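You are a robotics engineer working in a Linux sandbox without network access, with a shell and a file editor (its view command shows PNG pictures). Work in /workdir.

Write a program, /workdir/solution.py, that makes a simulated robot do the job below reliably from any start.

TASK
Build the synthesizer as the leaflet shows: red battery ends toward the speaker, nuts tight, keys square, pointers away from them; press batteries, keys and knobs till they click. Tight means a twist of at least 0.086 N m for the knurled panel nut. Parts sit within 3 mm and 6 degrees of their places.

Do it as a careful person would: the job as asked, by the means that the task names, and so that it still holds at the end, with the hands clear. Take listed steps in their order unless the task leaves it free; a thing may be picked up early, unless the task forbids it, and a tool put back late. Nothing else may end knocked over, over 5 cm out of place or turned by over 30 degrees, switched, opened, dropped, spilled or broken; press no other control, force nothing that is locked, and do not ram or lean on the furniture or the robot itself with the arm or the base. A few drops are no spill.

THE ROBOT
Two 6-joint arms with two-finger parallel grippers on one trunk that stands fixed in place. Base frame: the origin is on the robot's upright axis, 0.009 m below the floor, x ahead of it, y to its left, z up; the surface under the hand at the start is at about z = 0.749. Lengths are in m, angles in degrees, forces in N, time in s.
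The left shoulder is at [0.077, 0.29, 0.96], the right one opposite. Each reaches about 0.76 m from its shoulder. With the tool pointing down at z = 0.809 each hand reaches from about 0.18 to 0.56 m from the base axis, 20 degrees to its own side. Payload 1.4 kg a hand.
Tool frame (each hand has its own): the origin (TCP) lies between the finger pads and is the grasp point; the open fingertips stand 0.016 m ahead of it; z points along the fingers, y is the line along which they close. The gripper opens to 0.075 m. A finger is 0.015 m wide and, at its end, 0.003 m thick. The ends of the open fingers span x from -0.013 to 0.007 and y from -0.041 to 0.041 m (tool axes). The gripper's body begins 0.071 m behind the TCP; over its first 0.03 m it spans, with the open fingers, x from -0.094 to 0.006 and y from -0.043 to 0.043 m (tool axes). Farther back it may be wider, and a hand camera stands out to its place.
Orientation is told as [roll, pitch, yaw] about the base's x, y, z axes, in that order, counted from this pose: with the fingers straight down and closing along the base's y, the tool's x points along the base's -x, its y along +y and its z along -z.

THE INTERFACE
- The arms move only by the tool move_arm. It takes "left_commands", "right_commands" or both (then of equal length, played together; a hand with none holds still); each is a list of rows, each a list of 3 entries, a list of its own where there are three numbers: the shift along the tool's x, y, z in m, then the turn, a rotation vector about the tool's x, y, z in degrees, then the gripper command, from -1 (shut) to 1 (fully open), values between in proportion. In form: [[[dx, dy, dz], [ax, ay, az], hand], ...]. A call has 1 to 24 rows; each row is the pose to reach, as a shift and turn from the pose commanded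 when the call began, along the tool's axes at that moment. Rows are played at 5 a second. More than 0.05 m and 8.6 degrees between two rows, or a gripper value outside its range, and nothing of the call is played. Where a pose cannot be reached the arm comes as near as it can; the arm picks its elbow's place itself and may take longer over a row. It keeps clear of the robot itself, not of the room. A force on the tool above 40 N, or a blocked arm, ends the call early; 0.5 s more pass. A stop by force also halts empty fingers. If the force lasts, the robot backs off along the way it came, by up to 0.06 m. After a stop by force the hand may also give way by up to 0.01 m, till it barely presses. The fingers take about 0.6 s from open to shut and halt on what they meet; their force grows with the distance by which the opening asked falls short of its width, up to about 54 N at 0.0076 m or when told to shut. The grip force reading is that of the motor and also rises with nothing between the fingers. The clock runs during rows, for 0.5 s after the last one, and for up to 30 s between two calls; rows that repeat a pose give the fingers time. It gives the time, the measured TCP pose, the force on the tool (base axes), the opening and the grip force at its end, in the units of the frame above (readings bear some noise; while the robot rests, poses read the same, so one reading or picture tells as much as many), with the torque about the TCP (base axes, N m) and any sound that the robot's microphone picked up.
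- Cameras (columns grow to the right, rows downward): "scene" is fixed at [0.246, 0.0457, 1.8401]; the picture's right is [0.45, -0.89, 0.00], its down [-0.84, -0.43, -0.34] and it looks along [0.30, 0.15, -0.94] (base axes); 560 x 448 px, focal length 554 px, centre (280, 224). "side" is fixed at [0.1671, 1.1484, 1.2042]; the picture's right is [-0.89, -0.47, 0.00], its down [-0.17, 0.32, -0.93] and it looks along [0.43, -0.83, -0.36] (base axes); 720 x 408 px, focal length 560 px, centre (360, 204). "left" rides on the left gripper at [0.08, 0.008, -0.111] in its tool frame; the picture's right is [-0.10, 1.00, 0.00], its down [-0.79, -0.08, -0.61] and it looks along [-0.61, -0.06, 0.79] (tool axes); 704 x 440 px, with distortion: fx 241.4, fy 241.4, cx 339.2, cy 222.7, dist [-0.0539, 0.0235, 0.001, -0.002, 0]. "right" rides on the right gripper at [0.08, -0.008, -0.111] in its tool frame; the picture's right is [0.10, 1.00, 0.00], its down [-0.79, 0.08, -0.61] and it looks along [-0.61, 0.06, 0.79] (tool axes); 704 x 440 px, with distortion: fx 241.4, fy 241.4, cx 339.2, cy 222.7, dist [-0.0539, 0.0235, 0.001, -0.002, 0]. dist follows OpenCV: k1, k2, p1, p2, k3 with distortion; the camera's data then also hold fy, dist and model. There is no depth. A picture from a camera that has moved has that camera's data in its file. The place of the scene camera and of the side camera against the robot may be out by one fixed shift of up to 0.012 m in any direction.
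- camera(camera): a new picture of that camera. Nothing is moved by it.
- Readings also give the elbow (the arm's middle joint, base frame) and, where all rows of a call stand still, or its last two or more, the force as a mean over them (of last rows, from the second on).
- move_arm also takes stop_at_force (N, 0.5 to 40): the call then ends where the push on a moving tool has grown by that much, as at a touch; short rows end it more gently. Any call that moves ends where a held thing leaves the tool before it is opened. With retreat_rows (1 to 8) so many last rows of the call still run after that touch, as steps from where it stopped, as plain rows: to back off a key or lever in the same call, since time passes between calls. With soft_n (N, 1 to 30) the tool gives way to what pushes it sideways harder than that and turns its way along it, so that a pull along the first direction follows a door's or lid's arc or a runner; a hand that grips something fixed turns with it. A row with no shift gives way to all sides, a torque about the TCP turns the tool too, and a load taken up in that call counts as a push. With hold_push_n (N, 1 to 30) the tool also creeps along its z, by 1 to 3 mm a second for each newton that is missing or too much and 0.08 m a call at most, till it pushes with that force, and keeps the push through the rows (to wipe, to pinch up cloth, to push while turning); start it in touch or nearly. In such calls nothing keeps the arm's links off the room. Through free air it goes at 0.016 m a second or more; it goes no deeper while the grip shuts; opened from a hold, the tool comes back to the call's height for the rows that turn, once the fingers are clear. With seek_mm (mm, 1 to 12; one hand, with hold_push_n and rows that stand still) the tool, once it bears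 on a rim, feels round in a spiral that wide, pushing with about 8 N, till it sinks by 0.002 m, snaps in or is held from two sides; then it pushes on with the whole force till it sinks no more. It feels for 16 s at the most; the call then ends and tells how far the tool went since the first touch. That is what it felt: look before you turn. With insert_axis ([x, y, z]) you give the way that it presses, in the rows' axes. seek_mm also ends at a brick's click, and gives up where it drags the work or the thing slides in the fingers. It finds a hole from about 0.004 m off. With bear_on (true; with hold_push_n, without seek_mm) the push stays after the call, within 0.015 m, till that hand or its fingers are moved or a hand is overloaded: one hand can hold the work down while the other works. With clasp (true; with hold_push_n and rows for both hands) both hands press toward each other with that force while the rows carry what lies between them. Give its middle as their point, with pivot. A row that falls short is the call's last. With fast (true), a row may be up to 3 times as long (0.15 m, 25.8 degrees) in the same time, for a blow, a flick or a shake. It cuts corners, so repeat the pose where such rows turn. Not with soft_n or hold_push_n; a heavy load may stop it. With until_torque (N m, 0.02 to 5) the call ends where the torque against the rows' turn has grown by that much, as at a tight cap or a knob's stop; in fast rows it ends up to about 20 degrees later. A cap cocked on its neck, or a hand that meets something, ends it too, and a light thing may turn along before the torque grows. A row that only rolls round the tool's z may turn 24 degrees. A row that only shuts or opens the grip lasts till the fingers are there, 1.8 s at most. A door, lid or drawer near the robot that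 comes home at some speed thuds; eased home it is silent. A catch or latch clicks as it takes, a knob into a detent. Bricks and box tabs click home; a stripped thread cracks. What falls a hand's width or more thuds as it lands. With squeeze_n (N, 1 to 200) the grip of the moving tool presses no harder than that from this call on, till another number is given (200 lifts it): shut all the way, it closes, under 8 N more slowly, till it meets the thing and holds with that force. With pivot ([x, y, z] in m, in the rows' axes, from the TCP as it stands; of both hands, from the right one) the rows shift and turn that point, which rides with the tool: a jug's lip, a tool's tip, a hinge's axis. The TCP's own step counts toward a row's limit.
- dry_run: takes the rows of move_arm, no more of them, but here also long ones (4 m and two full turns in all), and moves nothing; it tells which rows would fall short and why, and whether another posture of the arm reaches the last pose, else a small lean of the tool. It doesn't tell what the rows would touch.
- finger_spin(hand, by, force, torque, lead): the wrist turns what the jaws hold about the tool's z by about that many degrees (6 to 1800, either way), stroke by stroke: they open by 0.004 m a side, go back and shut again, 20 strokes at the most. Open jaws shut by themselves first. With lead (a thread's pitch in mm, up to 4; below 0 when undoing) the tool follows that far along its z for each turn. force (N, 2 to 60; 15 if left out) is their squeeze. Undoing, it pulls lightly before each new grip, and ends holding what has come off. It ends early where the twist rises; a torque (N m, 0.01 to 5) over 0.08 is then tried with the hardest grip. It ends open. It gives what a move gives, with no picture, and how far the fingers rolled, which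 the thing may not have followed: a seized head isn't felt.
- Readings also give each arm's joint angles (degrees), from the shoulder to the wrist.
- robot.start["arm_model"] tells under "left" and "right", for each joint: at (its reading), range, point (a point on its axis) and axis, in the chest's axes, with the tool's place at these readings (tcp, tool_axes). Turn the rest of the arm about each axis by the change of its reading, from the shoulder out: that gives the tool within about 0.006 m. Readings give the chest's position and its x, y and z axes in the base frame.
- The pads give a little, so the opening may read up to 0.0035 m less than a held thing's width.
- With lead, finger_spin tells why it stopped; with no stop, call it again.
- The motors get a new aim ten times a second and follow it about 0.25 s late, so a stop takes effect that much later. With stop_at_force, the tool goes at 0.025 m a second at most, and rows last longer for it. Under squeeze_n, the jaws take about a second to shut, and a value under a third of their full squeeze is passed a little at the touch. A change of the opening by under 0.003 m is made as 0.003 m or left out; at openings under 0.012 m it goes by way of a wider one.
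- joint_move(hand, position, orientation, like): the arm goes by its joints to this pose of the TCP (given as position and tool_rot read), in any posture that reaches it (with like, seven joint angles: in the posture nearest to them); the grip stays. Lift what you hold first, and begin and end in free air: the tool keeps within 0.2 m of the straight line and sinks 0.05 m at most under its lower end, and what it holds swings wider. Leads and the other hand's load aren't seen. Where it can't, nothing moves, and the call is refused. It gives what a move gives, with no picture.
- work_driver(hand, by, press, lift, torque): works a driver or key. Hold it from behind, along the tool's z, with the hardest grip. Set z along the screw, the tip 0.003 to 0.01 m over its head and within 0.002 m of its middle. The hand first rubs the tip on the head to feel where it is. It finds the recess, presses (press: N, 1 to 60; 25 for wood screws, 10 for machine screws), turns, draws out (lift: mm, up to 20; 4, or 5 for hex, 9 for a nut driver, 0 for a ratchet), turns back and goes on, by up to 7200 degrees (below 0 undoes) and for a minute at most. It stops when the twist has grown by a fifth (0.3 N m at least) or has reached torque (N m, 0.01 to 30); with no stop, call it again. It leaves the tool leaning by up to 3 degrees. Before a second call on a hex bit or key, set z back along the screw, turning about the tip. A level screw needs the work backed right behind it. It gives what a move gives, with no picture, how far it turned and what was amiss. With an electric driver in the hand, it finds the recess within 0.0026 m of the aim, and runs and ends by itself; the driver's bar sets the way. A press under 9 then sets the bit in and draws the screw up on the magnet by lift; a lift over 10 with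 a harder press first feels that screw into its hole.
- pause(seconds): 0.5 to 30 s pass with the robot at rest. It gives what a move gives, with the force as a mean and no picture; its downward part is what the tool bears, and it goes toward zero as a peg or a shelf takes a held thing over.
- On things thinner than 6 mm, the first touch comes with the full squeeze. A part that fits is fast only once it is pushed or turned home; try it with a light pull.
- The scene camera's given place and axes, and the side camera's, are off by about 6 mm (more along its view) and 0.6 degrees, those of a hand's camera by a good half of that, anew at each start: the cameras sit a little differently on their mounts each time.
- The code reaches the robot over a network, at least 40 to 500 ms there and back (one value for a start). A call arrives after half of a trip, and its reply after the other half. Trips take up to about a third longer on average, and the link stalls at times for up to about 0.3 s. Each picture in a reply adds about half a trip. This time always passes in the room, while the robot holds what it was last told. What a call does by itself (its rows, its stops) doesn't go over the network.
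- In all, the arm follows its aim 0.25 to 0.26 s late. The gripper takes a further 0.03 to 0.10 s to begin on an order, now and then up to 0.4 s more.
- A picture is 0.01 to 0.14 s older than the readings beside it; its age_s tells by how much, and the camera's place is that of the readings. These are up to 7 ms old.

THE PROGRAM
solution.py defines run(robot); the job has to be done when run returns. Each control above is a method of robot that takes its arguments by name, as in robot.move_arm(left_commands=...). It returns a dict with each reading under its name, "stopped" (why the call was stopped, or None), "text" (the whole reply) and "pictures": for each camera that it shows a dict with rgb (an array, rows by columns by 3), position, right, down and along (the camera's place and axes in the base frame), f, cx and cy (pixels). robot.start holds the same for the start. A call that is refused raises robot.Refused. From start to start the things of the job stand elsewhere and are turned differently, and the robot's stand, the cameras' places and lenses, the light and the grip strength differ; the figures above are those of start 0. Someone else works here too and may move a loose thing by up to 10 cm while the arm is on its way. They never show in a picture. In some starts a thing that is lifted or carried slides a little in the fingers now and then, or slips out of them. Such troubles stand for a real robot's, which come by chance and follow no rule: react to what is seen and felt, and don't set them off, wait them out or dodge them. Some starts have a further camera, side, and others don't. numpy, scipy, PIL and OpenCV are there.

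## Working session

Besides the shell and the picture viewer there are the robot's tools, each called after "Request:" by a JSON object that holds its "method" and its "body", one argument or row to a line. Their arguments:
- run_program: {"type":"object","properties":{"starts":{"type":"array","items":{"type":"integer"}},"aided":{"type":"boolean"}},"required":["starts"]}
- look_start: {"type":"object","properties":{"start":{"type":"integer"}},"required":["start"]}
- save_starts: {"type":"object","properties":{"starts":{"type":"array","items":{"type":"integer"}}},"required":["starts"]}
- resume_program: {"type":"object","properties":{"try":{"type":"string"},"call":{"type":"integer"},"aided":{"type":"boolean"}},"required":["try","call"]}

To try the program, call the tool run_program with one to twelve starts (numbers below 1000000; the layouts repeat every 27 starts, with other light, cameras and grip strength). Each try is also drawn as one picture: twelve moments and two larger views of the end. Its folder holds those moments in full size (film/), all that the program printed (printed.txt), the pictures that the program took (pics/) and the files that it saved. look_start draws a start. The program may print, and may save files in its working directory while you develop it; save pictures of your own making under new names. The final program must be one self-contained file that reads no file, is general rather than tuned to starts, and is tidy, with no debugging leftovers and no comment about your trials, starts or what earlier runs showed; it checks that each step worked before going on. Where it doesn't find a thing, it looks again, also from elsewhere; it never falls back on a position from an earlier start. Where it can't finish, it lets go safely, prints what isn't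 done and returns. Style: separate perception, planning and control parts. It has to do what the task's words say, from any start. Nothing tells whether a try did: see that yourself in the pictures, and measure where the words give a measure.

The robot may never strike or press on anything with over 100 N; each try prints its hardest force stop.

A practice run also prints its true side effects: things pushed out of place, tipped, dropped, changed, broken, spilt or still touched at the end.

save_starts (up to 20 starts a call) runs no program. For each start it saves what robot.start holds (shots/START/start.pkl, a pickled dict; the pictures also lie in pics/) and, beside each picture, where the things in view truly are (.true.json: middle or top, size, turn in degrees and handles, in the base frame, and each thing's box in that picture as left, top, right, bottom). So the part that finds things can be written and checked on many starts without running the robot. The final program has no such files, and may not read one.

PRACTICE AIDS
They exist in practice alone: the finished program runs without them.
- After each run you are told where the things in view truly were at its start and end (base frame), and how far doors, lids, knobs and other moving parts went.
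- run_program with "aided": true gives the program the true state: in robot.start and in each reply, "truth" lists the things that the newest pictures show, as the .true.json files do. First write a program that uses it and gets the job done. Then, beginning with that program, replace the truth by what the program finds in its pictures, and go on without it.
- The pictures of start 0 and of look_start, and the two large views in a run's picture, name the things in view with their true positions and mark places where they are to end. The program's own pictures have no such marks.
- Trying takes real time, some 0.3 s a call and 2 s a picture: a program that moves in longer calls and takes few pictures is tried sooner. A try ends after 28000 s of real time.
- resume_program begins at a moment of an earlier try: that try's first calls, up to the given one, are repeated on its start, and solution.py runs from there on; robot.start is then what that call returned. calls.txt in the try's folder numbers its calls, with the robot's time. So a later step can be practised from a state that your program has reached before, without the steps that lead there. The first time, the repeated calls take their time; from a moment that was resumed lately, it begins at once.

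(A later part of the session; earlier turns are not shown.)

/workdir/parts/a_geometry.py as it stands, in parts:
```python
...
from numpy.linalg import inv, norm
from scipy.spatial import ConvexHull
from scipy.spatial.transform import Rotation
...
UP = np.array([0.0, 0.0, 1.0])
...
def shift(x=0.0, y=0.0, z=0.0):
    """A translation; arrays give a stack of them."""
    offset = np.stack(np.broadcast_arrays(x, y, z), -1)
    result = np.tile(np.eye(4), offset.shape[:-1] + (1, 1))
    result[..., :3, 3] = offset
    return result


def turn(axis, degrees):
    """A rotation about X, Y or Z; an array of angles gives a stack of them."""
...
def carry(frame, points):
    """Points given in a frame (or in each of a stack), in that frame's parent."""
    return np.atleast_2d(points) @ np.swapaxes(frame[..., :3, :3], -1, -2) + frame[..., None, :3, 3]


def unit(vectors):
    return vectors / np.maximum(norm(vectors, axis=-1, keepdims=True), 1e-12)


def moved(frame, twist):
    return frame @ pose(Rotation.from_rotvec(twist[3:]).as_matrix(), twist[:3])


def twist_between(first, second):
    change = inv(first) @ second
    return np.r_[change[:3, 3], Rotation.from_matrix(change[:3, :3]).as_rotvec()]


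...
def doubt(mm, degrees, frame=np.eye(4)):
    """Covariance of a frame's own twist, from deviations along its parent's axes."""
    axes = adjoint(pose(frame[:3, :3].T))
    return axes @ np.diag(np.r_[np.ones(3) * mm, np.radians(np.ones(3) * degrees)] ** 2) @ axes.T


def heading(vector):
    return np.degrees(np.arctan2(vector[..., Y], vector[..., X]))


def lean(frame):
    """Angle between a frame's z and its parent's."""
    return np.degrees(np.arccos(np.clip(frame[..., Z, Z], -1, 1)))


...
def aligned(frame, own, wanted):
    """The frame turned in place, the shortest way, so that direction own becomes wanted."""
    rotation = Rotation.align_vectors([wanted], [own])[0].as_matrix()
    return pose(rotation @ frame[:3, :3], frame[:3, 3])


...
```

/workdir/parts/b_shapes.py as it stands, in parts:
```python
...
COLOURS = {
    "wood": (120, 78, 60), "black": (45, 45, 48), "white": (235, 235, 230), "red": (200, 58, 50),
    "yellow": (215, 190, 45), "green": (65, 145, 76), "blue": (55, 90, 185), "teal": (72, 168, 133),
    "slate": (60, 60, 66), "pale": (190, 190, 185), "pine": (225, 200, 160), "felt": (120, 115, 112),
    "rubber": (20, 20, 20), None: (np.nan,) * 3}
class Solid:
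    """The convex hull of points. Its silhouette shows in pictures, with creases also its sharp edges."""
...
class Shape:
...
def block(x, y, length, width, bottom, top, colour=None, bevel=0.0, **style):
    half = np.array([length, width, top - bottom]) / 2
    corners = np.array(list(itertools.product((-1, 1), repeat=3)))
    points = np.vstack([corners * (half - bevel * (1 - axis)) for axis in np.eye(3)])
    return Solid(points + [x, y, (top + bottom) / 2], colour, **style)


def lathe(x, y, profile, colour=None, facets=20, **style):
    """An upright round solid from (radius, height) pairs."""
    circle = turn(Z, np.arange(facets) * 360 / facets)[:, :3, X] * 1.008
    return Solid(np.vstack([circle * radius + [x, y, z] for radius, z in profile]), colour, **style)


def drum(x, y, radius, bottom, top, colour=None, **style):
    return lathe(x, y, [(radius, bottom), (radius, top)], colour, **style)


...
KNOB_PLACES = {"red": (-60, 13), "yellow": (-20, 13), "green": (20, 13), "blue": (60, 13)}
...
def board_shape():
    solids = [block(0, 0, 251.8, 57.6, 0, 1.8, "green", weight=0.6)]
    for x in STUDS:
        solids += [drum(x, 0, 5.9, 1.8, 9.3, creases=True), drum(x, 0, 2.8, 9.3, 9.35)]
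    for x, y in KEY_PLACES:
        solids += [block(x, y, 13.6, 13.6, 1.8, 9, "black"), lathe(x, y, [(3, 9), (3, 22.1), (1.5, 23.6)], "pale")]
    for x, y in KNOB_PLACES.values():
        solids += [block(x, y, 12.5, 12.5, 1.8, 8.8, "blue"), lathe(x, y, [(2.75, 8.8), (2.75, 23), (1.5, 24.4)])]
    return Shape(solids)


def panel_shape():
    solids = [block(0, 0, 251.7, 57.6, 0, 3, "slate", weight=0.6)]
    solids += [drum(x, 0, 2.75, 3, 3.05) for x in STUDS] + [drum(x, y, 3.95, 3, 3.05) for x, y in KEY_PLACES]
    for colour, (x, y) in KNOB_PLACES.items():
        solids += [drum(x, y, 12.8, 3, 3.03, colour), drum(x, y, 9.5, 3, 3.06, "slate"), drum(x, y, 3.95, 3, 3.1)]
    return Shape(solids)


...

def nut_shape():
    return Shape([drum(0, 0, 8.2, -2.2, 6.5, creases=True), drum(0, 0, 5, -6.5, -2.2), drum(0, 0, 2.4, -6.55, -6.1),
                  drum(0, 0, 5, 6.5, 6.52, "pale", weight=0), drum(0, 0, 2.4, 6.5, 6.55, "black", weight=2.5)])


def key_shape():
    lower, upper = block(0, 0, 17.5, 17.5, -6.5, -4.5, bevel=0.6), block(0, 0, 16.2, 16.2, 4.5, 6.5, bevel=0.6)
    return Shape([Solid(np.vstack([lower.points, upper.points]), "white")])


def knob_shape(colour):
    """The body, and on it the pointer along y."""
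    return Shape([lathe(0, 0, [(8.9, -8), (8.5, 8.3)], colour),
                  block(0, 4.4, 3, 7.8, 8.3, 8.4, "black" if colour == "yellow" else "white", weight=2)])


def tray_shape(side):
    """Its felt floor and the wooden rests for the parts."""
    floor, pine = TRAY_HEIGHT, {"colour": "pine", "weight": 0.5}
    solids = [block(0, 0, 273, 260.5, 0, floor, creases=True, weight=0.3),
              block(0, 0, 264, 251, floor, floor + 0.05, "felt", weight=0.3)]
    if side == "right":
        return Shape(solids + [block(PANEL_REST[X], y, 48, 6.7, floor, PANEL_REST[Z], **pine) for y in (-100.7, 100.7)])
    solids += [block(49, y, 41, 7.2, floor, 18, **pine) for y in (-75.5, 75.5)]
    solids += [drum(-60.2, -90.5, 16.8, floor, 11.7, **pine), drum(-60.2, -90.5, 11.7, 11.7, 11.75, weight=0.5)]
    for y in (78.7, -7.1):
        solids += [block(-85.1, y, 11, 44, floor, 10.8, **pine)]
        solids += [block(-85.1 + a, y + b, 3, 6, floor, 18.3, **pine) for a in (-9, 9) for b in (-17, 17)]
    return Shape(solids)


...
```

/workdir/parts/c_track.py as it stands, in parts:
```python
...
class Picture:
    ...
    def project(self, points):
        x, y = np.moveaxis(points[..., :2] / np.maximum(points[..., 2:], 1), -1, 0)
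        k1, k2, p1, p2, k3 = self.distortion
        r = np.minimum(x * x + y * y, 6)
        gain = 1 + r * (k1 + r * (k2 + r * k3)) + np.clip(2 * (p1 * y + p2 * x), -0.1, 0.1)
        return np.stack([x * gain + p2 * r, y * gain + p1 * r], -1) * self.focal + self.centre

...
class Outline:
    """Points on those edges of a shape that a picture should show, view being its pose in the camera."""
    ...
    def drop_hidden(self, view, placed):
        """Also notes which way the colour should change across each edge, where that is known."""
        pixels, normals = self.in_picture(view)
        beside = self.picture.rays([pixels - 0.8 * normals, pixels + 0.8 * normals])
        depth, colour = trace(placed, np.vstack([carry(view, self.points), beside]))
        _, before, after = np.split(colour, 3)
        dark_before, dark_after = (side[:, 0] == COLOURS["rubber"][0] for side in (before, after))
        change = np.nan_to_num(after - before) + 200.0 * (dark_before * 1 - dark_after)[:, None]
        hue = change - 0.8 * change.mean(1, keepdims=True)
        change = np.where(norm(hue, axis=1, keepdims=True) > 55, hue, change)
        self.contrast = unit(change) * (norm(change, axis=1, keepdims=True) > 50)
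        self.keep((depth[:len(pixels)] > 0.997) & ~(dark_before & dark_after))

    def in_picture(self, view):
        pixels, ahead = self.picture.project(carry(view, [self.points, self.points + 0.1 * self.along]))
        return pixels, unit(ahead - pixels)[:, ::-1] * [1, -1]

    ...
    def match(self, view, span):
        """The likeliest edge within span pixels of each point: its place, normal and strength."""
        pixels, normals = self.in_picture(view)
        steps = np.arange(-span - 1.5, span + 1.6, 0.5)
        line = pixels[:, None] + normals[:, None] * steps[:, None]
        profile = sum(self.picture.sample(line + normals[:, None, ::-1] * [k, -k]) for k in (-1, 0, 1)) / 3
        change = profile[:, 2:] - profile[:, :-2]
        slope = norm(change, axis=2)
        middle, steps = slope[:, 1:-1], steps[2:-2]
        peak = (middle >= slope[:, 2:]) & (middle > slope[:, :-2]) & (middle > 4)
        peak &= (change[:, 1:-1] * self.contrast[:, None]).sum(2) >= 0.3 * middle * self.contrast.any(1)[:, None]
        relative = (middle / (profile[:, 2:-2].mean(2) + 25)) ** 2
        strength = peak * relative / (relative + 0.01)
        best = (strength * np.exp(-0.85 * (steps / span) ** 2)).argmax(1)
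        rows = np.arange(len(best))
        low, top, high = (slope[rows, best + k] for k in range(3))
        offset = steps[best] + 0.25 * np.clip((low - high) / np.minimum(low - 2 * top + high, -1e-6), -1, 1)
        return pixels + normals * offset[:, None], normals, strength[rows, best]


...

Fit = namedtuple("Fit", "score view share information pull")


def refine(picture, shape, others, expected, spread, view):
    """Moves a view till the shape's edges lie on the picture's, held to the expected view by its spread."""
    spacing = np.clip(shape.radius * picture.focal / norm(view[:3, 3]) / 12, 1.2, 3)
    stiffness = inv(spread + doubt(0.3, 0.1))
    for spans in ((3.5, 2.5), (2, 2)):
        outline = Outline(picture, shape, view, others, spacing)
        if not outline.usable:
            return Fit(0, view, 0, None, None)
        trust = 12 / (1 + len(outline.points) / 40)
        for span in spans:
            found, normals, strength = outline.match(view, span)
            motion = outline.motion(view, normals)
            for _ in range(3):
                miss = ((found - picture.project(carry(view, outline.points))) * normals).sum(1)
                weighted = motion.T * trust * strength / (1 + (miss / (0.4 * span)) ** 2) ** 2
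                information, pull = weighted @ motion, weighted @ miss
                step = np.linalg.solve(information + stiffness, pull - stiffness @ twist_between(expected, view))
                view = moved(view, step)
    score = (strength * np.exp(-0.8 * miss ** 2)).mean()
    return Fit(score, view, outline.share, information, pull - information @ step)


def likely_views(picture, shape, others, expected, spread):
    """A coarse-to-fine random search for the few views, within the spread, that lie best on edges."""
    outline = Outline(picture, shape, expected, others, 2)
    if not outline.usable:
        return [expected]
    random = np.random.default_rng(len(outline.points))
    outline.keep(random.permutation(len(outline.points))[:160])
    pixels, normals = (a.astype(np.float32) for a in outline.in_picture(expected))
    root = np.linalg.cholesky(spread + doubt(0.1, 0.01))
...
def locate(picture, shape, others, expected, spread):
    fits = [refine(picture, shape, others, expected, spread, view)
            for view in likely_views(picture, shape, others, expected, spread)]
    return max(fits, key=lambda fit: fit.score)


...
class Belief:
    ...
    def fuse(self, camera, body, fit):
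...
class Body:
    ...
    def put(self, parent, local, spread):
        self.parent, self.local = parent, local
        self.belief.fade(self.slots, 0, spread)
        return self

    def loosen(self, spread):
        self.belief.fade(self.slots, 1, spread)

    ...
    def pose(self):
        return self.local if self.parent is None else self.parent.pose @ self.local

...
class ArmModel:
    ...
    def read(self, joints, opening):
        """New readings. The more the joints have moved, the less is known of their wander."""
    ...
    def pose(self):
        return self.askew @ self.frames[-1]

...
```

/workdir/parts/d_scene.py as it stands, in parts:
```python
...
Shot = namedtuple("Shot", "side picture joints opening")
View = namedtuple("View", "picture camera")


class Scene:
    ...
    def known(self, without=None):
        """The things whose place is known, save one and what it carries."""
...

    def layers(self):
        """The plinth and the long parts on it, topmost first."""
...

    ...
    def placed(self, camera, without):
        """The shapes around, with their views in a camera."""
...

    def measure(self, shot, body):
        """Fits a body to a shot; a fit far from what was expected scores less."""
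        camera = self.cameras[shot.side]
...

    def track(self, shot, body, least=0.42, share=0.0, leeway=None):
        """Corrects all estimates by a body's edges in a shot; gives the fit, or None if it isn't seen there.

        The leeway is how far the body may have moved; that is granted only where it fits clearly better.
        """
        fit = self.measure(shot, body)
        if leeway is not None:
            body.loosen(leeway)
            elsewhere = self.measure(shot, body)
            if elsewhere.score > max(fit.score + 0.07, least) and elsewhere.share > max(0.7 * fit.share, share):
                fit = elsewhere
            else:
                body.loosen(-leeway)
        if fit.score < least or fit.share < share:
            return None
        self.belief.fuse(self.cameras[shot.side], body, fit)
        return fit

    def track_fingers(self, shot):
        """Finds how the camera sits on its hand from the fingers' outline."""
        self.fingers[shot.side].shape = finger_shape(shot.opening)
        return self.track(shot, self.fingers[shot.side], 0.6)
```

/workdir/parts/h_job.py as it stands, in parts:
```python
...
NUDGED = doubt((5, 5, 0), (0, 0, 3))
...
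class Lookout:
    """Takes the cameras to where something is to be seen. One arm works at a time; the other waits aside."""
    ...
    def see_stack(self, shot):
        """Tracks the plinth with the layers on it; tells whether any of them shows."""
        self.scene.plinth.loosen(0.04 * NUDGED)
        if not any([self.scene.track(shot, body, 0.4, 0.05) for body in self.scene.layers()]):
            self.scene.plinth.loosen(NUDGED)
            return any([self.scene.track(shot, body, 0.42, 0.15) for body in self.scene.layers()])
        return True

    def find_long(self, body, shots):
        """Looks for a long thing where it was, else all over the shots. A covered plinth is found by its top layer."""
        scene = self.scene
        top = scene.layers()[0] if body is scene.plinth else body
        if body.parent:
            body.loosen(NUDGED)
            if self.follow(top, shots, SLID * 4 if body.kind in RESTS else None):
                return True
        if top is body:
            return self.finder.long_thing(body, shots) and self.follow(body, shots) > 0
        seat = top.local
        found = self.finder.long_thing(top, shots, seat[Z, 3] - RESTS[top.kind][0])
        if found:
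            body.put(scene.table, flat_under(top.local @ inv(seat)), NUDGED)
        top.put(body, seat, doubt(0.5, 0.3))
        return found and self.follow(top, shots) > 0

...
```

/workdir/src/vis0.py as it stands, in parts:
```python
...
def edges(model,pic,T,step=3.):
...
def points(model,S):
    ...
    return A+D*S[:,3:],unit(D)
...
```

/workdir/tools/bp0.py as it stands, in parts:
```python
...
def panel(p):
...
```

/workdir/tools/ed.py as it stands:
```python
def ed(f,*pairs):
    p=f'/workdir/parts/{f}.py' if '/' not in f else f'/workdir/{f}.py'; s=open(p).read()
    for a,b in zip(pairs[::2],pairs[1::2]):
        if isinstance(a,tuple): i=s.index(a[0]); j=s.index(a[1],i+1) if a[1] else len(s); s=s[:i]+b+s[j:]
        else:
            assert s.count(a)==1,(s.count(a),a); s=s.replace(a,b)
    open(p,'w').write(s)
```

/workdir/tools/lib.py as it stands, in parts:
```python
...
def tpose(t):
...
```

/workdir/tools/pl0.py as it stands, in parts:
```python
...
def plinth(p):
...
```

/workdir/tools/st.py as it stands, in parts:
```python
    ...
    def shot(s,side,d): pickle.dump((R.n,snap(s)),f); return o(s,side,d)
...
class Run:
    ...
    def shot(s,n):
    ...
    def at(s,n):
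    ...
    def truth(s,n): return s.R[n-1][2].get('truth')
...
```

View /tmp/a.png

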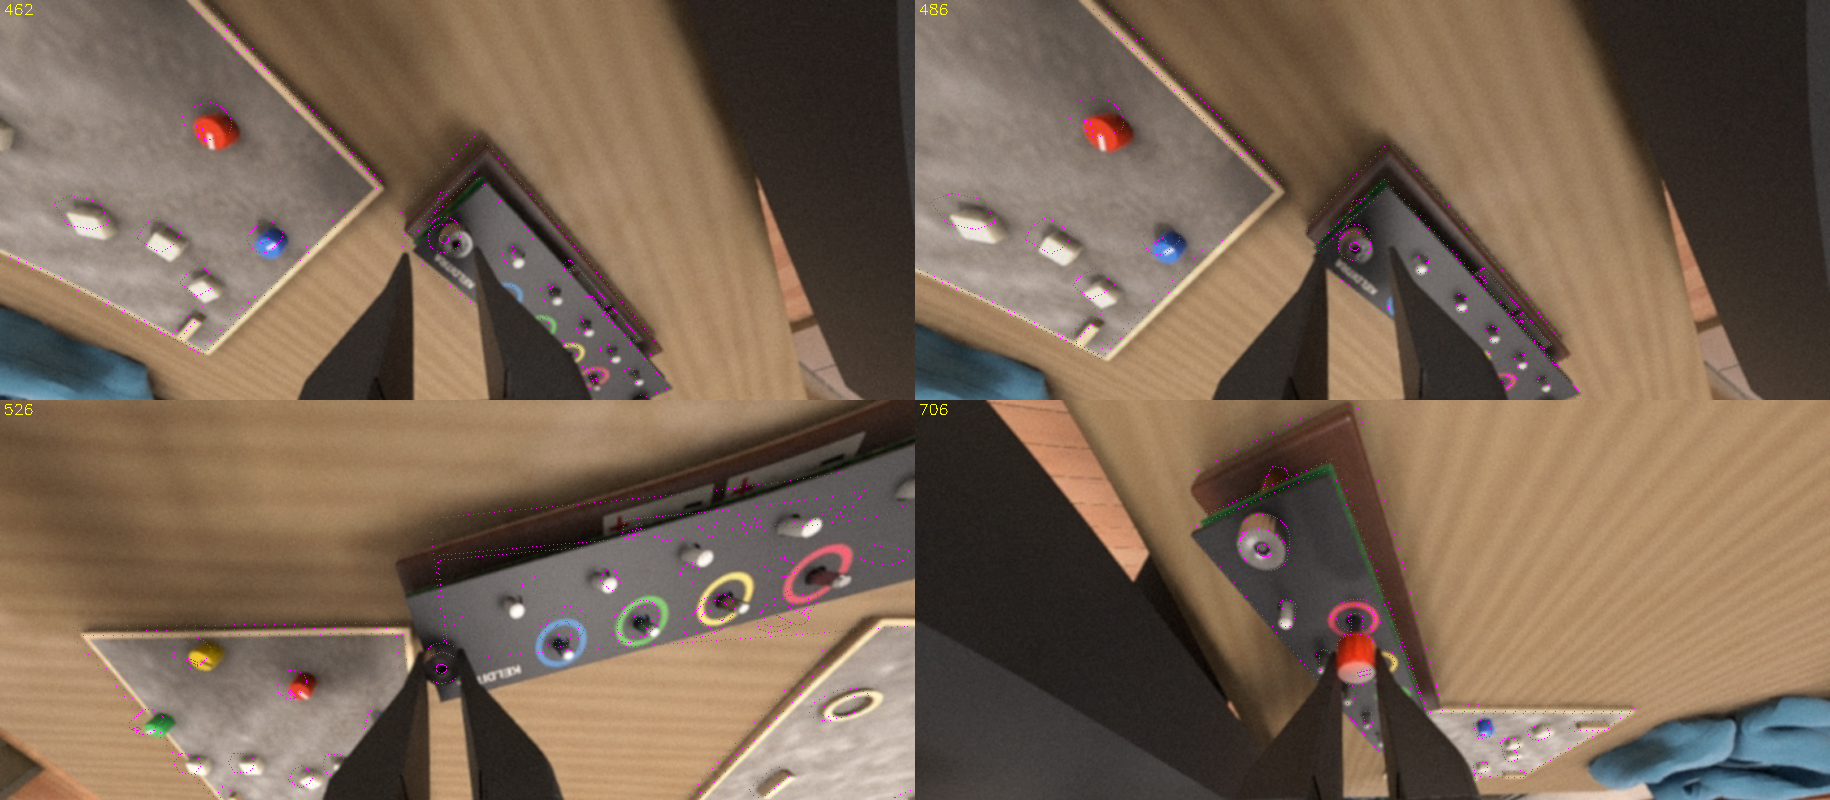

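```bash
cd /workdir && python - <<'E'
exec(open('/workdir/tools/ed.py').read())
ed('a_geometry',"from scipy.spatial import ConvexHull","from scipy.linalg import block_diag\nfrom scipy.spatial import ConvexHull")
ed('c_track','''its place, normal and strength."""''','''its place, normal, strength and darker side."""''',
"""        return pixels + normals * offset[:, None], normals, strength[rows, best]
""","""        darker = np.tanh((profile[rows, best] - profile[rows, best + 4]).mean(1) / 40)
        return pixels + normals * offset[:, None], normals, strength[rows, best], darker
""",
("def refine(","def likely_views"),'''def refine(picture, shape, others, expected, spread, view):
    """Moves a view till the shape's edges lie on the picture's, held to the expected view by its spread.

    Light spills over edges toward their darker side; by how many pixels is fitted along with the view.
    """
    spacing = np.clip(shape.radius * picture.focal / norm(view[:3, 3]) / 12, 1.2, 3)
    stiffness, spill = block_diag(inv(spread + doubt(0.3, 0.1)), SPILL_DOUBT ** -2), USUAL_SPILL
    for spans in ((3.5, 2.5), (2, 2)):
        outline = Outline(picture, shape, view, others, spacing)
        if not outline.usable:
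            return Fit(0, view, 0, None, None)
        trust = 12 / (1 + len(outline.points) / 40)
        for span in spans:
            found, normals, strength, darker = outline.match(view, span)
            motion = np.c_[outline.motion(view, normals), darker]
            for _ in range(3):
                miss = ((found - picture.project(carry(view, outline.points))) * normals).sum(1) - spill * darker
                weighted = motion.T * trust * strength / (1 + (miss / (0.4 * span)) ** 2) ** 2
                information, pull = weighted @ motion, weighted @ miss
                strayed = np.r_[twist_between(expected, view), spill - USUAL_SPILL]
                step = np.linalg.solve(information + stiffness, pull - stiffness @ strayed)
                view, spill = moved(view, step[:6]), spill + step[6]
    pull -= information @ step
    information -= np.outer(information[6], information[6]) / (information + stiffness)[6, 6]
    refine.spill = spill
    return Fit((strength * np.exp(-0.8 * miss ** 2)).mean(), view, outline.share, information[:6, :6], pull[:6])


''','Fit = namedtuple("Fit", "score view share information pull")\n','Fit = namedtuple("Fit", "score view share information pull")\nUSUAL_SPILL, SPILL_DOUBT = 0.2, 0.3\n')
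E
cat > tools/tune.py <<'E'
from scipy.spatial import cKDTree
def tune(items,par,sd,rounds=6,free=doubt(3,2)):
    """items: [picture, view, key, others, prior spread]; free view and spill per item"""
    names=[k for k in par if sd.get(k,1.5)>0]; p0=dict(par); V0=[I[1] for I in items]; B0=[.2]*len(items)
    for it in range(rounds):
        span=(3,2.5,2,2,2,1.5,1.5,1.5)[it]; sh={k:build(par,k) for k in {i[2] for i in items}}
        dv={k:np.array([(points_of({**par,n:par[n]+.01},k)-sh[k].points)/.01 for n in names]) for k in sh}
        H=np.diag([1/sd.get(n,1.5)**2 for n in names]); g=H@[p0[n]-par[n] for n in names]; back=[]; sc=[]
        for j,I in enumerate(items):
            pic,view,k,oth,spr=I; S=sh[k]; o=Outline(pic,S,view,oth,1.5 if S.radius<30 else 3)
            if not o.usable: continue
            a,d=S.edges[:,0],S.edges[:,1]-S.edges[:,0]; t=(((o.points[:,None]-a)*d).sum(2)/(d*d).sum(1)).clip(0,1); e=norm(a+t[...,None]*d-o.points[:,None],axis=2).argmin(1); t=t[np.arange(len(e)),e][:,None]
            iv=cKDTree(S.points).query(S.edges[e])[1]; D=dv[k][:,iv[:,0]]*(1-t)+dv[k][:,iv[:,1]]*t
            f,nr,st,dk=o.match(view,span); M=np.c_[o.motion(view,nr),dk]; miss=((f-pic.project(carry(view,o.points)))*nr).sum(1)-B0[j]*dk; J=(D*M[:,:3]).sum(2).T
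            w=2*st/(1+(miss/(.4*span))**2)**2; K=block_diag(inv(spr),4.); A=inv(M.T*w@M+K); B=M.T*w@J; c=M.T*w@miss-K@np.r_[twist_between(V0[j],view),B0[j]-.2]
            H+=J.T*w@J-B.T@A@B; g+=J.T*w@miss-B.T@A@c; back.append((j,A,B,c)); sc.append((st*np.exp(-.8*miss**2)).mean())
        dp=np.linalg.solve(H,g)
        for j,A,B,c in back: s=A@(c-B@dp); items[j][1]=moved(items[j][1],s[:6]); B0[j]+=s[6]
        for n,x in zip(names,dp): par[n]+=x
        if it in(0,rounds-1): print('score',np.mean(sc).round(3),len(sc),'spill',np.percentile(B0,[10,50,90]))
    print(' '.join(f'{n}={par[n]:.2f}'+('?' if s>.35 else '') for n,s in zip(names,np.sqrt(np.diag(inv(H)))) if '#' not in n))
    D=np.array([twist_between(v,I[1]) for v,I in zip(V0,items)]); print('dz',np.percentile(D[:,2],[10,50,90]))
class _Pts:
    def __init__(s,points,colour=None,**k): s.points=np.array(points,float); s.colour=colour
def build(p,k): return Shape(solids(p,k))
def points_of(p,k):
    global Solid
    old=Solid; Solid=_Pts
    try: return np.vstack([s.points for s in solids(p,k)])
    finally: Solid=old
E
cat > tools/small.py <<'E'
exec(open('/workdir/tools/st.py').read().split("if __name__")[0]); exec(open('/workdir/tools/tune.py').read())
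def rsq(w,r,z): return np.vstack([turn(Z,np.arange(0,91,30)+90*q)[:,:3,X]*r+carry(turn(Z,90*q),[w/2-r,w/2-r,z]) for q in range(4)])
def solids(p,k):
    g=type('P',(),p)
    if k=='key': return [Solid(np.vstack([rsq(g.w0,g.r0,-6.5),rsq(g.w1,g.r1,g.top)]),'white',True)]
    if k=='nut': return [drum(0,0,g.R,g.low,g.top,creases=True),drum(0,0,5,-6.5,g.low),drum(0,0,5,g.top,g.top+.02,'pale',weight=0),drum(0,0,g.bore,g.top,g.top+.05,'black',weight=2.5)]
    c=k.split()[0]; return [lathe(0,0,[(g.R0,-8),(g.R1,g.top)],c,creases=True),block(0,g.py,g.pw,g.pl,g.top+g.ph-.1,g.top+g.ph,'black' if c=='yellow' else 'white',weight=2)]
IT={'key':[],'knob':[],'nut':[]}
for run in ('017_start13','017_start5','016_start24'):
    r=Run(run)
    for n in list(r.S)[60::2]:
        sh=r.at(n); sc=r.sc; C=sc.cameras[sh.side].pose; used=0
        for b in sc.known():
            if b.kind in IT and lean(b.pose)<10 and norm(b.pose[:3,3]-C[:3,3])<200:
                oth=sc.placed(C,b); P=aligned(b.pose,b.pose[:3,2],UP); f=locate(sh.picture,b.shape,oth,inv(C)@P,doubt((2,2,.2),(.1,.1,4),P))
                if f.share>.5 and f.score>.5: IT[b.kind].append([sh.picture,f.view,b.name,oth,doubt((1,1,1),(.5,.5,3),P)]); used=1
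        sh.picture.blurs={}; sh.picture.smooth=sh.picture.smooth[:312].copy(); sh.picture.rgb=None
    del r
for k,par in dict(key=dict(w0=18,w1=16.5,r0=2,r1=2,top=6.5),knob=dict(R0=8.9,R1=8.5,top=8,py=4.4,pw=3,pl=7.8,ph=.2),nut=dict(R=8.2,low=-2.2,top=6.5,bore=2.4)).items():
    print(k); tune(IT[k],par,{'ph':.1},8)
E
python tools/small.py
```

```text
keyTraceback (most recent call last):
  File "/workdir/tools/small.py", line 20, in <module>
    print(k); tune(IT[k],par,{'ph':.1},8)
              ~~~~^^^^^^^^^^^^^^^^^^^^^^^
  File "<string>", line 7, in tune
  File "<string>", line 29, in points_of
  File "/workdir/tools/small.py", line 5, in solids
    if k=='key': return [Solid(np.vstack([rsq(g.w0,g.r0,-6.5),rsq(g.w1,g.r1,g.top)]),'white',True)]
                         ~~~~~^^^^^^^^^^^^^^^^^^^^^^^^^^^^^^^^^^^^^^^^^^^^^^^^^^^^^^^^^^^^^^^^^^^^
TypeError: _Pts.__init__() takes from 2 to 3 positional arguments but 4 were given
```

```bash
cd /workdir && sed -i "s/'white',True)/'white',creases=True)/" tools/small.py && time python tools/small.py
```

```text
key
score 0.465 176 spill [0.06 0.27 0.54]
score 0.76 176 spill [-0.04  0.23  0.48]
w0=17.33 w1=17.78 r0=1.28 r1=2.19 top=4.30
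dz [-0.15  0.03  0.68]
knob
score 0.612 155 spill [0.11 0.29 0.49]
score 0.7 155 spill [0.13 0.36 0.54]
R0=8.91 R1=8.34 top=8.33 py=4.07 pw=2.69 pl=8.46 ph=0.25
dz [-0.48  0.04  0.39]
nut
score 0.621 107 spill [-0.18  0.1   0.5 ]
score 0.674 107 spill [-0.21  0.09  0.52]
R=8.23 low=-2.75 top=5.78 bore=2.55
dz [-0.3   0.19  0.7 ]
real	0m26.877s
user	0m25.460s
sys	0m1.209s
```

```bash
cd /workdir && python - <<'E'
exec(open('/workdir/tools/ed.py').read())
ed('tools/small',"rsq(g.w1,g.r1,g.top)]),'white',creases=True)]","rsq(g.w1,g.r1,g.top)]),'white',creases=True),Solid(np.vstack([rsq(g.w2,2,6.5),rsq(g.w2,2,6.3)]),'white',weight=0)]",
"drum(0,0,5,g.top,g.top+.02,'pale',weight=0),drum(0,0,g.bore,g.top,g.top+.05,","drum(0,0,5,g.bz,g.bz+.02,'pale',weight=0),drum(0,0,g.bore,g.bz,g.bz+.05,",
"dict(w0=18,w1=16.5,r0=2,r1=2,top=6.5)","dict(w0=17.5,w1=17.5,r0=2,r1=2,top=5,w2=8)","top=6.5,bore=2.4","top=5.9,bz=6.3,bore=2.4",
"    print(k); tune(IT[k],par,{'ph':.1},8)","""    print(k); tune(IT[k],par,{'ph':.1},8)
    I=sorted(IT[k],key=lambda I:norm(I[1][:3,3])+150*unit(inv(I[1])[:3,3])[2])[:24:3]; ims=[]
    for p,view,kk,oth,_ in I:
        u=p.project(view[:3,3]); s=95/(15*p.focal/view[2,3]); M=np.array([[s,0,95-s*u[0]],[0,s,95-s*u[1]]]); im=cv2.warpAffine(p.smooth,M,(190,190),flags=cv2.INTER_CUBIC).clip(0,255).astype(np.uint8)
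        o=Outline(p,build(par,kk),view,oth,7/s); q=np.clip(np.rint(o.in_picture(view)[0]*s+M[:,2]),0,189).astype(int); im[q[:,1],q[:,0]]=(255,0,255); ims.append(im)
    rows.append(np.hstack(ims))
cv2.imwrite('/tmp/a.png',np.vstack(rows)[...,::-1])""","IT={","rows=[]; IT={")
E
python tools/small.py
```

```text
key
score 0.64 176 spill [0.01 0.23 0.44]
score 0.76 176 spill [-0.05  0.22  0.47]
w0=17.31 w1=17.81 r0=1.24 r1=2.22 top=4.29 w2=8.00?
dz [-0.16  0.03  0.66]
knob
score 0.612 155 spill [0.11 0.29 0.49]
score 0.7 155 spill [0.13 0.36 0.54]
R0=8.91 R1=8.34 top=8.33 py=4.07 pw=2.69 pl=8.46 ph=0.25
dz [-0.48  0.04  0.39]
nut
score 0.58 107 spill [-0.23  0.08  0.54]
score 0.673 107 spill [-0.19  0.06  0.61]
R=8.24 low=-2.52 top=6.17 bz=5.89 bore=2.50
dz [-0.42  0.14  0.61]
```

View /tmp/a.png

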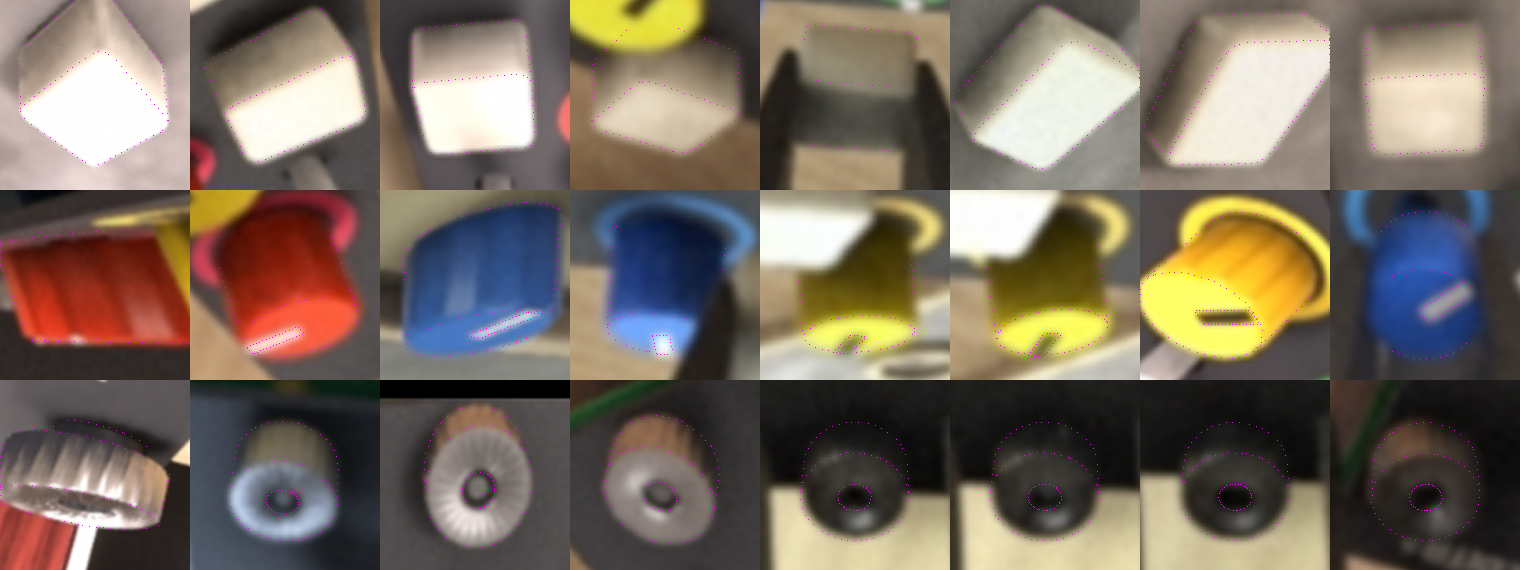

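```bash
cd /workdir && python - <<'E'
exec(open('/workdir/tools/ed.py').read())
ed('b_shapes',("def nut_shape","def tray_shape"),'''def nut_shape():
    """The knurled head, the collar under it and both ends of the bore."""
    return Shape([drum(0, 0, 8.25, -2.4, 6.3, creases=True), drum(0, 0, 5, -6.5, -2.4), drum(0, 0, 2.5, -6.55, -6.1),
                  drum(0, 0, 5, 6.3, 6.32, "pale", weight=0), drum(0, 0, 2.5, 6.3, 6.35, "black", weight=2.5)])


def key_shape():
    corners = [drum(x, y, 1.8, -4.3, 6.5, facets=12).points for x in (-7, 7) for y in (-7, 7)]
    return Shape([Solid(np.vstack(corners), "white", creases=True), drum(0, 0, 5, -6.5, -4.3, "white", weight=0)])


def knob_shape(colour):
    """The body, and on it the pointer along y."""
    return Shape([lathe(0, 0, [(8.9, -8.1), (8.35, 8.2)], colour, creases=True),
                  block(0, 4.1, 2.7, 8.4, 8.3, 8.45, "black" if colour == "yellow" else "white", weight=2)])


''')
ed('c_track',"""        change = np.where(norm(hue, axis=1, keepdims=True) > 55, hue, change)
""","""        on_felt = (before[:, :1] == COLOURS["felt"][0]) | (after[:, :1] == COLOURS["felt"][0])
        change = np.where((norm(hue, axis=1, keepdims=True) > 55) | on_felt, hue, change)
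        change += 200.0 * (dark_before * 1 - dark_after)[:, None]
""","np.nan_to_num(after - before) + 200.0 * (dark_before * 1 - dark_after)[:, None]","np.nan_to_num(after - before)")
ed('b_shapes','"felt": (120, 115, 112)','"felt": (119, 115, 112)')
E
cat > tools/stack2.py <<'E'
exec(open('/workdir/tools/st.py').read().split("if __name__")[0]); exec(open('/workdir/tools/tune.py').read())
par=dict(L=260,W=80,H=18,bl=252,bw=58,bz=42.3,pl=252,pw=58,pz=51.7,ro=12.8,ri=9.5,hole=3.95,sh=2.75,ky=-14,ny=13,pitch=40,stud=118,sr=3,st=65.9,sc=1.5,nr=2.75,nt=66.7,ur=2.35,ut=65.3,px=0,py=0,bx=0,by=0)
def solids(p,k):
    g=type('P',(),p); z=g.pz+3
    s=[block(0,0,g.L,g.W,.5,g.H,'wood',bevel=2,weight=.5),block(g.bx,g.by,g.bl,g.bw,g.bz,g.bz+1.8,'green',weight=.6),block(g.px,g.py,g.pl,g.pw,g.pz,z,'slate',weight=.6)]
    for x in(-g.stud,g.stud): s+=[drum(x,0,5.4,18,41.5,facets=6),lathe(x,0,[(g.ur,41.5),(g.ur,g.ut-1),(1.3,g.ut)]),drum(x,0,g.sh,z,z+.05),drum(x,0,5.9,44,51.6)]
    for i in range(5): x=g.pitch*(i-2); s+=[drum(x,g.ky,g.hole,z,z+.05),lathe(x,g.ky,[(g.sr,51),(g.sr,g.st-1.5),(g.sc,g.st)],'pale')]
    for i,c in enumerate(KNOB_PLACES): x=g.pitch*(i-1.5); s+=[drum(x,g.ny,g.ro,z,z+.03,c),drum(x,g.ny,g.ri,z,z+.06,'slate'),drum(x,g.ny,g.hole,z,z+.1),lathe(x,g.ny,[(g.nr,51),(g.nr,g.nt-1.4),(1.5,g.nt)])]
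    return s
for run in ('017_start13','017_start5','016_start24'):
    r=Run(run); IT=[]
    for n in list(r.S)[60::2]:
        sh=r.at(n); sc=r.sc; C=sc.cameras[sh.side].pose
        if sc.panel.parent is not sc.plinth or norm(C[:3,3]-sc.plinth.pose[:3,3])>300: continue
        oth=[(b.shape,inv(C)@b.pose) for b in sc.known() if b.kind in('nut','key','knob')]
        f=locate(sh.picture,sc.panel.shape,sc.placed(C,sc.panel),inv(C)@sc.panel.pose,doubt(2,1))
        if f.share>.35 and f.score>.5: sh.picture.blurs={}; sh.picture.smooth=sh.picture.smooth[:312].copy(); IT.append([sh.picture,f.view@shift(z=-51.7),0,oth,doubt(3,2)])
    p=dict(par); tune(IT,p,{'pz':0,'pitch':0},8); del r
E
python tools/stack2.py
```

```text
score 0.54 53 spill [-0.05 -0.    0.05]
score 0.582 53 spill [0.04 0.09 0.17]
L=261.07 W=78.61 H=18.71 bl=251.42 bw=57.89 bz=41.69 pl=251.86 pw=57.85 ro=12.72 ri=9.69 hole=4.19 sh=2.25 ky=-13.87 ny=13.13 stud=117.10 sr=3.06 st=65.20 sc=1.74 nr=2.93 nt=66.31 ur=2.13 ut=66.25? px=-0.29 py=0.02 bx=-0.74 by=0.25
dz [-0.38 -0.    0.4 ]
score 0.506 66 spill [0.03 0.18 0.34]
score 0.547 66 spill [0.13 0.34 0.47]
L=258.69 W=79.00 H=18.87 bl=252.26 bw=58.27 bz=42.20 pl=251.86 pw=57.82 ro=12.69 ri=9.69 hole=4.22 sh=3.08 ky=-13.47 ny=13.37 stud=118.07 sr=2.87 st=65.84 sc=0.62 nr=2.82 nt=66.38 ur=2.07 ut=64.23? px=-0.12 py=0.31 bx=0.79 by=0.55
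dz [-0.36 -0.04  0.24]
score 0.545 2 spill [-0.11 -0.03  0.05]
score 0.566 2 spill [0.04 0.11 0.17]
L=259.97? W=79.51? H=18.54? bl=252.11? bw=57.94? bz=42.25? pl=251.84? pw=57.82? ro=12.83 ri=9.40 hole=4.00 sh=2.31? ky=-13.96 ny=12.91 stud=117.87? sr=2.87 st=66.07? sc=1.59? nr=3.19 nt=65.53? ur=2.29 ut=65.38? px=0.06 py=-0.39 bx=0.15? by=0.11?
dz [-0.22 -0.15 -0.08]
```

```bash
cd /workdir && python - <<'E'
exec(open('/workdir/tools/ed.py').read())
ed('b_shapes',"251.8, 57.6, 0, 1.8","252, 58, 0, 1.8","251.7, 57.6, 0, 3","251.9, 57.9, 0, 3","drum(x, y, 3.95, 3, 3.05)","drum(x, y, 4.2, 3, 3.05)",
"drum(x, y, 12.8, 3, 3.03, colour), drum(x, y, 9.5, 3, 3.06, \"slate\"), drum(x, y, 3.95, 3, 3.1)","drum(x, y, 12.7, 3, 3.03, colour), drum(x, y, 9.7, 3, 3.06, \"slate\"), drum(x, y, 4.2, 3, 3.1)",
"(3, 22.1), (1.5, 23.6)","(3, 21.9), (1.5, 23.4)","[(2.75, 8.8), (2.75, 23), (1.5, 24.4)]","[(2.9, 8.8), (2.9, 22.7), (1.5, 24.1)]")
ed('d_scene',("    def track(self","    def track_fingers"),'''    def track(self, shot, body, least=CLEARLY_SEEN, share=0.0, leeway=None):
        """Corrects all estimates by a body's edges in a shot; gives the fit, or None if it isn't seen there.

        The leeway is how far the body may have moved; that is granted only where it fits clearly better.
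        """
        fit = self.measure(shot, body)
        if leeway is not None:
            movable = self.plinth if body in self.layers() else body
            movable.loosen(leeway)
            elsewhere = self.measure(shot, body)
            if elsewhere.score > max(fit.score + 0.1, CLEARLY_SEEN) and elsewhere.share > max(0.7 * fit.share, share, 0.15):
                fit = elsewhere
            else:
                movable.loosen(-leeway)
        if fit.score < least or fit.share < share:
            return None
        self.belief.fuse(self.cameras[shot.side], body, fit)
        return fit

''','View = namedtuple("View", "picture camera")\n','View = namedtuple("View", "picture camera")\nFAINTLY_SEEN, CLEARLY_SEEN = 0.28, 0.42\n')
ed('h_job',("        self.scene.plinth.loosen(0.04 * NUDGED)","    def find_long"),'''        self.scene.plinth.loosen(0.02 * NUDGED)
        seen = False
        for body in self.scene.layers():
            seen |= self.scene.track(shot, body, FAINTLY_SEEN, 0.05, None if seen else NUDGED) is not None
        return seen

''')
E
cat > tools/inhand.py <<'E'
exec(open('/workdir/tools/st.py').read().split("if __name__")[0])
def rel(T): t=twist_between(np.eye(4),T); return np.r_[t[:3],np.degrees(t[3:])]
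for run in sys.argv[1:]:
    r=Run(run); prev=None; cnt=0
    for n in list(r.S)[60:]:
        sc=r.sc; M=sc.belief.members; held=[b for b,x in zip(M,r.S[n][1:]) if len(x)==2 and b in sc.parts and x[0] is not None and isinstance(M[x[0]],ArmModel)]
        if not held or held[0].kind not in('nut','knob','key'): prev=None; continue
        b=held[0]; sh=r.at(n); arm=sc.arms[sh.side]
        if prev is None: prev=b.local.copy(); cnt=0; continue
        cnt+=1
        if cnt>1: continue
        T=r.truth(n); tb=[t for t in T if b.name in t['name']]; tp=[t for t in T if 'panel'==t['name'].split()[-1]]
        def err():
            if not tb or not tp: return ''
            t=min(tb,key=lambda t:norm(tpose(t)[:3,3]-b.pose[:3,3])); P=tpose(tp[0]); e=carry(inv(sc.panel.pose),b.pose[:3,3])[0]-carry(inv(P),tpose(t)[:3,3])[0]
            return (turn(Z,-heading(arm.pose[:3,0]))@P)[:3,:3]@e
        e0=err(); Lk=Lookout(None,sc,None); Lk.see_stack(sh)
        out=[]
        for sd in (((2,.3,.7),(1,1,5)),((3,1,4),(4,5,5))):
            b.put(arm,prev,doubt(*sd,prev)); f=sc.track(sh,b,0.1); d=np.r_[b.local[:3,3]-prev[:3,3],rel(pose(b.local[:3,:3]@prev[:3,:3].T))[3:]]
            out.append(f'{f.score if f else 0:.2f} {d.round(1)} E{np.round(err(),1) if tb and tp else ""}')
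        print(n,b.name[:3],sh.side[0],*out,f's{refine.spill:.2f}')
E
python tools/inhand.py 017_start13 017_start5 | sed 's/  */ /g'
```

```text
334 nut l 0.68 [ 1.4 -0.2 -0.2 -0.3 0.1 -0.8] E[-0.2 -0.6 0.5] 0.70 [ 2.3 -0.3 -1.4 1.1 0.7 -1. ] E[ 0.4 -0.6 1.8] s-0.23
459 nut r 0.72 [-0.7 0.1 0.2 0.6 -1.2 -1.5] E[0. 1. 0.] 0.73 [-1. 0. 0.5 1.3 -4.4 1.6] E[-0.3 1. -0.2] s0.64
586 red l 0.68 [ 0.2 -0. 1.1 0. -1.4 0.8] E[-1.1 0.3 -3.2] 0.72 [-0.9 -0.1 2.6 -0.3 -1.9 1.6] E[-2.1 0.4 -4.7] s0.14
626 yel l 0.78 [-1.6 -0. 1.2 -0.4 -0.2 1.2] E[-1.3 -0.2 -2.8] 0.81 [-3. -0.2 3.5 -0.3 0.9 1.7] E[-2.8 -0.1 -5.1] s0.30
666 gre l 0.76 [-0.7 -0. 0.8 -0.3 1.1 1. ] E[-2.3 -0.1 -2.7] 0.78 [-1.7 -0.2 2.5 0.2 2.1 2. ] E[-3.4 0.1 -4.4] s0.15
714 gre l 0.73 [-0.1 -0.1 0.8 -0.5 0.4 -0.8] E[-2. 0.4 -2.5] 0.73 [-1. -0.1 2.2 -0.9 1.4 -0.4] E[-2.9 0.4 -3.9] s0.17
845 blu l 0.72 [-4. -0.3 -0.6 -0.1 0.8 14.8] E 0.73 [-2.9 -0.3 -2.1 -0. 1.1 13.9] E s0.11
1022 key l 0.80 [ 1.6 0.2 0.6 0.3 -0.7 -0.8] E[ 0.9 -0.7 0.9] 0.81 [ 0.5 0.1 2.2 1.1 -0.8 -0.3] E[ 0. -0.5 -0.8] s0.24
1112 key l 0.72 [ 0.9 0. 0.1 0.2 1. -1. ] E[ 1. -0.7 -1. ] 0.73 [ 1. 0.1 -0. 0.3 1.3 -1.4] E[ 1.1 -0.8 -1. ] s0.33
1215 key l 0.46 [ 0.3 -0. -0.3 -0.1 1.7 0.8] E[ 1.1 -0.1 0.6] 0.48 [ 2. 0. -2.2 0.1 5.9 -0.1] E[ 2.8 -0.1 2.6] s0.49
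1334 key r 0.46 [ 0.6 -0.1 0.5 -0. -3.3 3.5] E[0.5 0.2 2.6] 0.67 [ 0.5 0.2 -0.1 -1.7 -8.6 -0.5] E[ 0.2 -0.1 3.1] s0.27
1375 key l 0.72 [ 0.1 0.2 0.3 -0.1 -1.3 -1.3] E[ 0.9 -0.9 1.3] 0.72 [-0.4 0.2 1.2 1.4 -1.8 -0.9] E[ 0.5 -0.8 0.4] s0.25
1444 key r 0.48 [ 0.5 -0. 0.2 0. 1.3 -0.4] E[ 3.4 -0.5 2.4] 0.55 [ 2.1 0. -2.2 0.1 5.2 -0.1] E[ 5.7 -0.5 4.2] s0.35
1520 key r 0.67 [ 1.1 -0. -0. 0. 0.6 1.6] E[ 3. -0.2 1.8] 0.76 [ 3.1 -0. -3.1 0. 4.7 2. ] E[ 5.8 -0.2 4.3] s0.55
1544 key l 0.53 [ 0.5 -0. 0.2 0. 2.1 -3.3] E[ 2.9 -0. 3.3] 0.33 [10.1 -0.5 11.2 1. -0.3 -0.4] E[12.5 0.3 -7.8] s0.18
317 nut l 0.62 [-0.3 -0. 0.6 -0.2 0.5 1.3] E[-1.1 -0.5 -1.9] 0.65 [-2. 0.2 3.3 -3.1 1.2 1.6] E[-2.8 -0.7 -4.6] s-0.04
455 nut r 0.78 [-0.8 -0.2 0.6 -0.5 -0.7 0.9] E[ 1.2 0.5 -0.5] 0.77 [-2. -0.1 2.3 -0.7 -0.4 -0.4] E[-0.1 0.5 -2.3] s-0.07
528 nut l 0.64 [-0. -0.2 -1. 0.2 -1.8 -0.3] E[-6.5 7.8 14.5] 0.68 [ 6.7 0.4 -10.2 1. 2.7 -1.5] E[ 0.4 8.5 23.6] s0.17
555 nut l 0.68 [ 0. -0.1 -0. 0.1 -1.5 -0.5] E[-11. 7.1 13.1] 0.72 [-0.6 -0.4 0.5 2.5 -5. -0.4] E[-11.6 7.2 12.6] s0.35
706 red l 0.46 [ 0.6 0. 0.2 -0.4 -0.5 0. ] E[-3.1 -0.4 -1.5] 0.45 [ 0.6 0. 0.1 -0.9 -0.6 -0.9] E[-3. -0.4 -1.4] s0.38
759 yel l 0.74 [-1.1 -0.1 0.1 -0.1 -1.6 0.4] E[-0.7 -0.2 -1.9] 0.76 [-1.1 -0.2 -0.1 0.5 -2.8 0.5] E[-0.8 -0.1 -1.7] s0.80
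802 gre r 0.74 [ 0.3 0. 0.5 0.2 -0.5 -1.4] E[-1. -0. -1.3] 0.75 [-0.5 0.1 1.7 0.3 -0.4 -1.4] E[-1.6 -0.1 -2.6] s0.04
945 blu l 0.72 [-1.1 -0.2 0.9 -0.2 -0.8 -1.8] E 0.74 [-2.4 -0.2 2.9 -0.3 -0.1 -2.3] E s0.42
991 key l 0.75 [ 0.8 0.3 0.3 0.6 -2.5 -1.1] E[0.8 0.5 1.3] 0.70 [ 5.2 0.1 -6.9 0.2 -18.1 -2.1] E[3.9 0.6 9.2] s0.54
1025 key l 0.46 [ 1.3 0.1 0.4 -0.1 0.5 -2.1] E[ 2.2 -0.5 3.1] 0.63 [ -1.1 0.1 7. 1. -18.5 -1.4] E[ 0.4 -1.6 -3.5] s0.08
1164 key r 0.33 [ 1. -0.2 0.1 -0.2 2.2 -0.4] E[ 6.6 -6.7 -1.3] 0.35 [-6.7 -0. -5.8 -0.3 -2.4 -0.3] E[ 1.4 -6.3 7. ] s0.09
1192 key l 0.43 [-0.6 0.3 -0.5 0.3 -1.4 -5.2] E[-2.9 -0.9 -0.3] 0.48 [ 5.5 0.6 -6.5 1.4 5.3 1.1] E[ 4.9 -1.4 3.2] s0.48
1249 key l 0.62 [ 0.1 0.1 0.4 0. -1.6 -0.2] E[1.3 0.6 0.3] 0.63 [-0.6 0.1 1.5 1.1 -2.8 0.3] E[ 0.6 0.6 -0.8] s0.23
1317 key r 0.71 [ 0.7 -0. -0.1 0.1 1.1 0.5] E[ 2. -0.3 1.1] 0.73 [ 2.3 -0.1 -2.2 1.3 3.5 1.5] E[ 4.2 -0.2 2.5] s0.35
1437 key r 0.77 [ 0.6 -0.2 0.6 -0.1 1.6 -1. ] E[2.6 0.7 0.8] 0.79 [ 1.5 -0.1 -0.5 1.2 3.5 0.1] E[3.8 0.6 1.4] s0.35
1486 key l 0.63 [-0.5 0.1 0.3 0.2 -1.6 0.3] E[ 0.1 -0.4 0.3] 0.58 [ -0.3 -0. -0.1 -1.4 -11.4 -0.7] E[ 0.2 -0.3 0.7] s0.26
```

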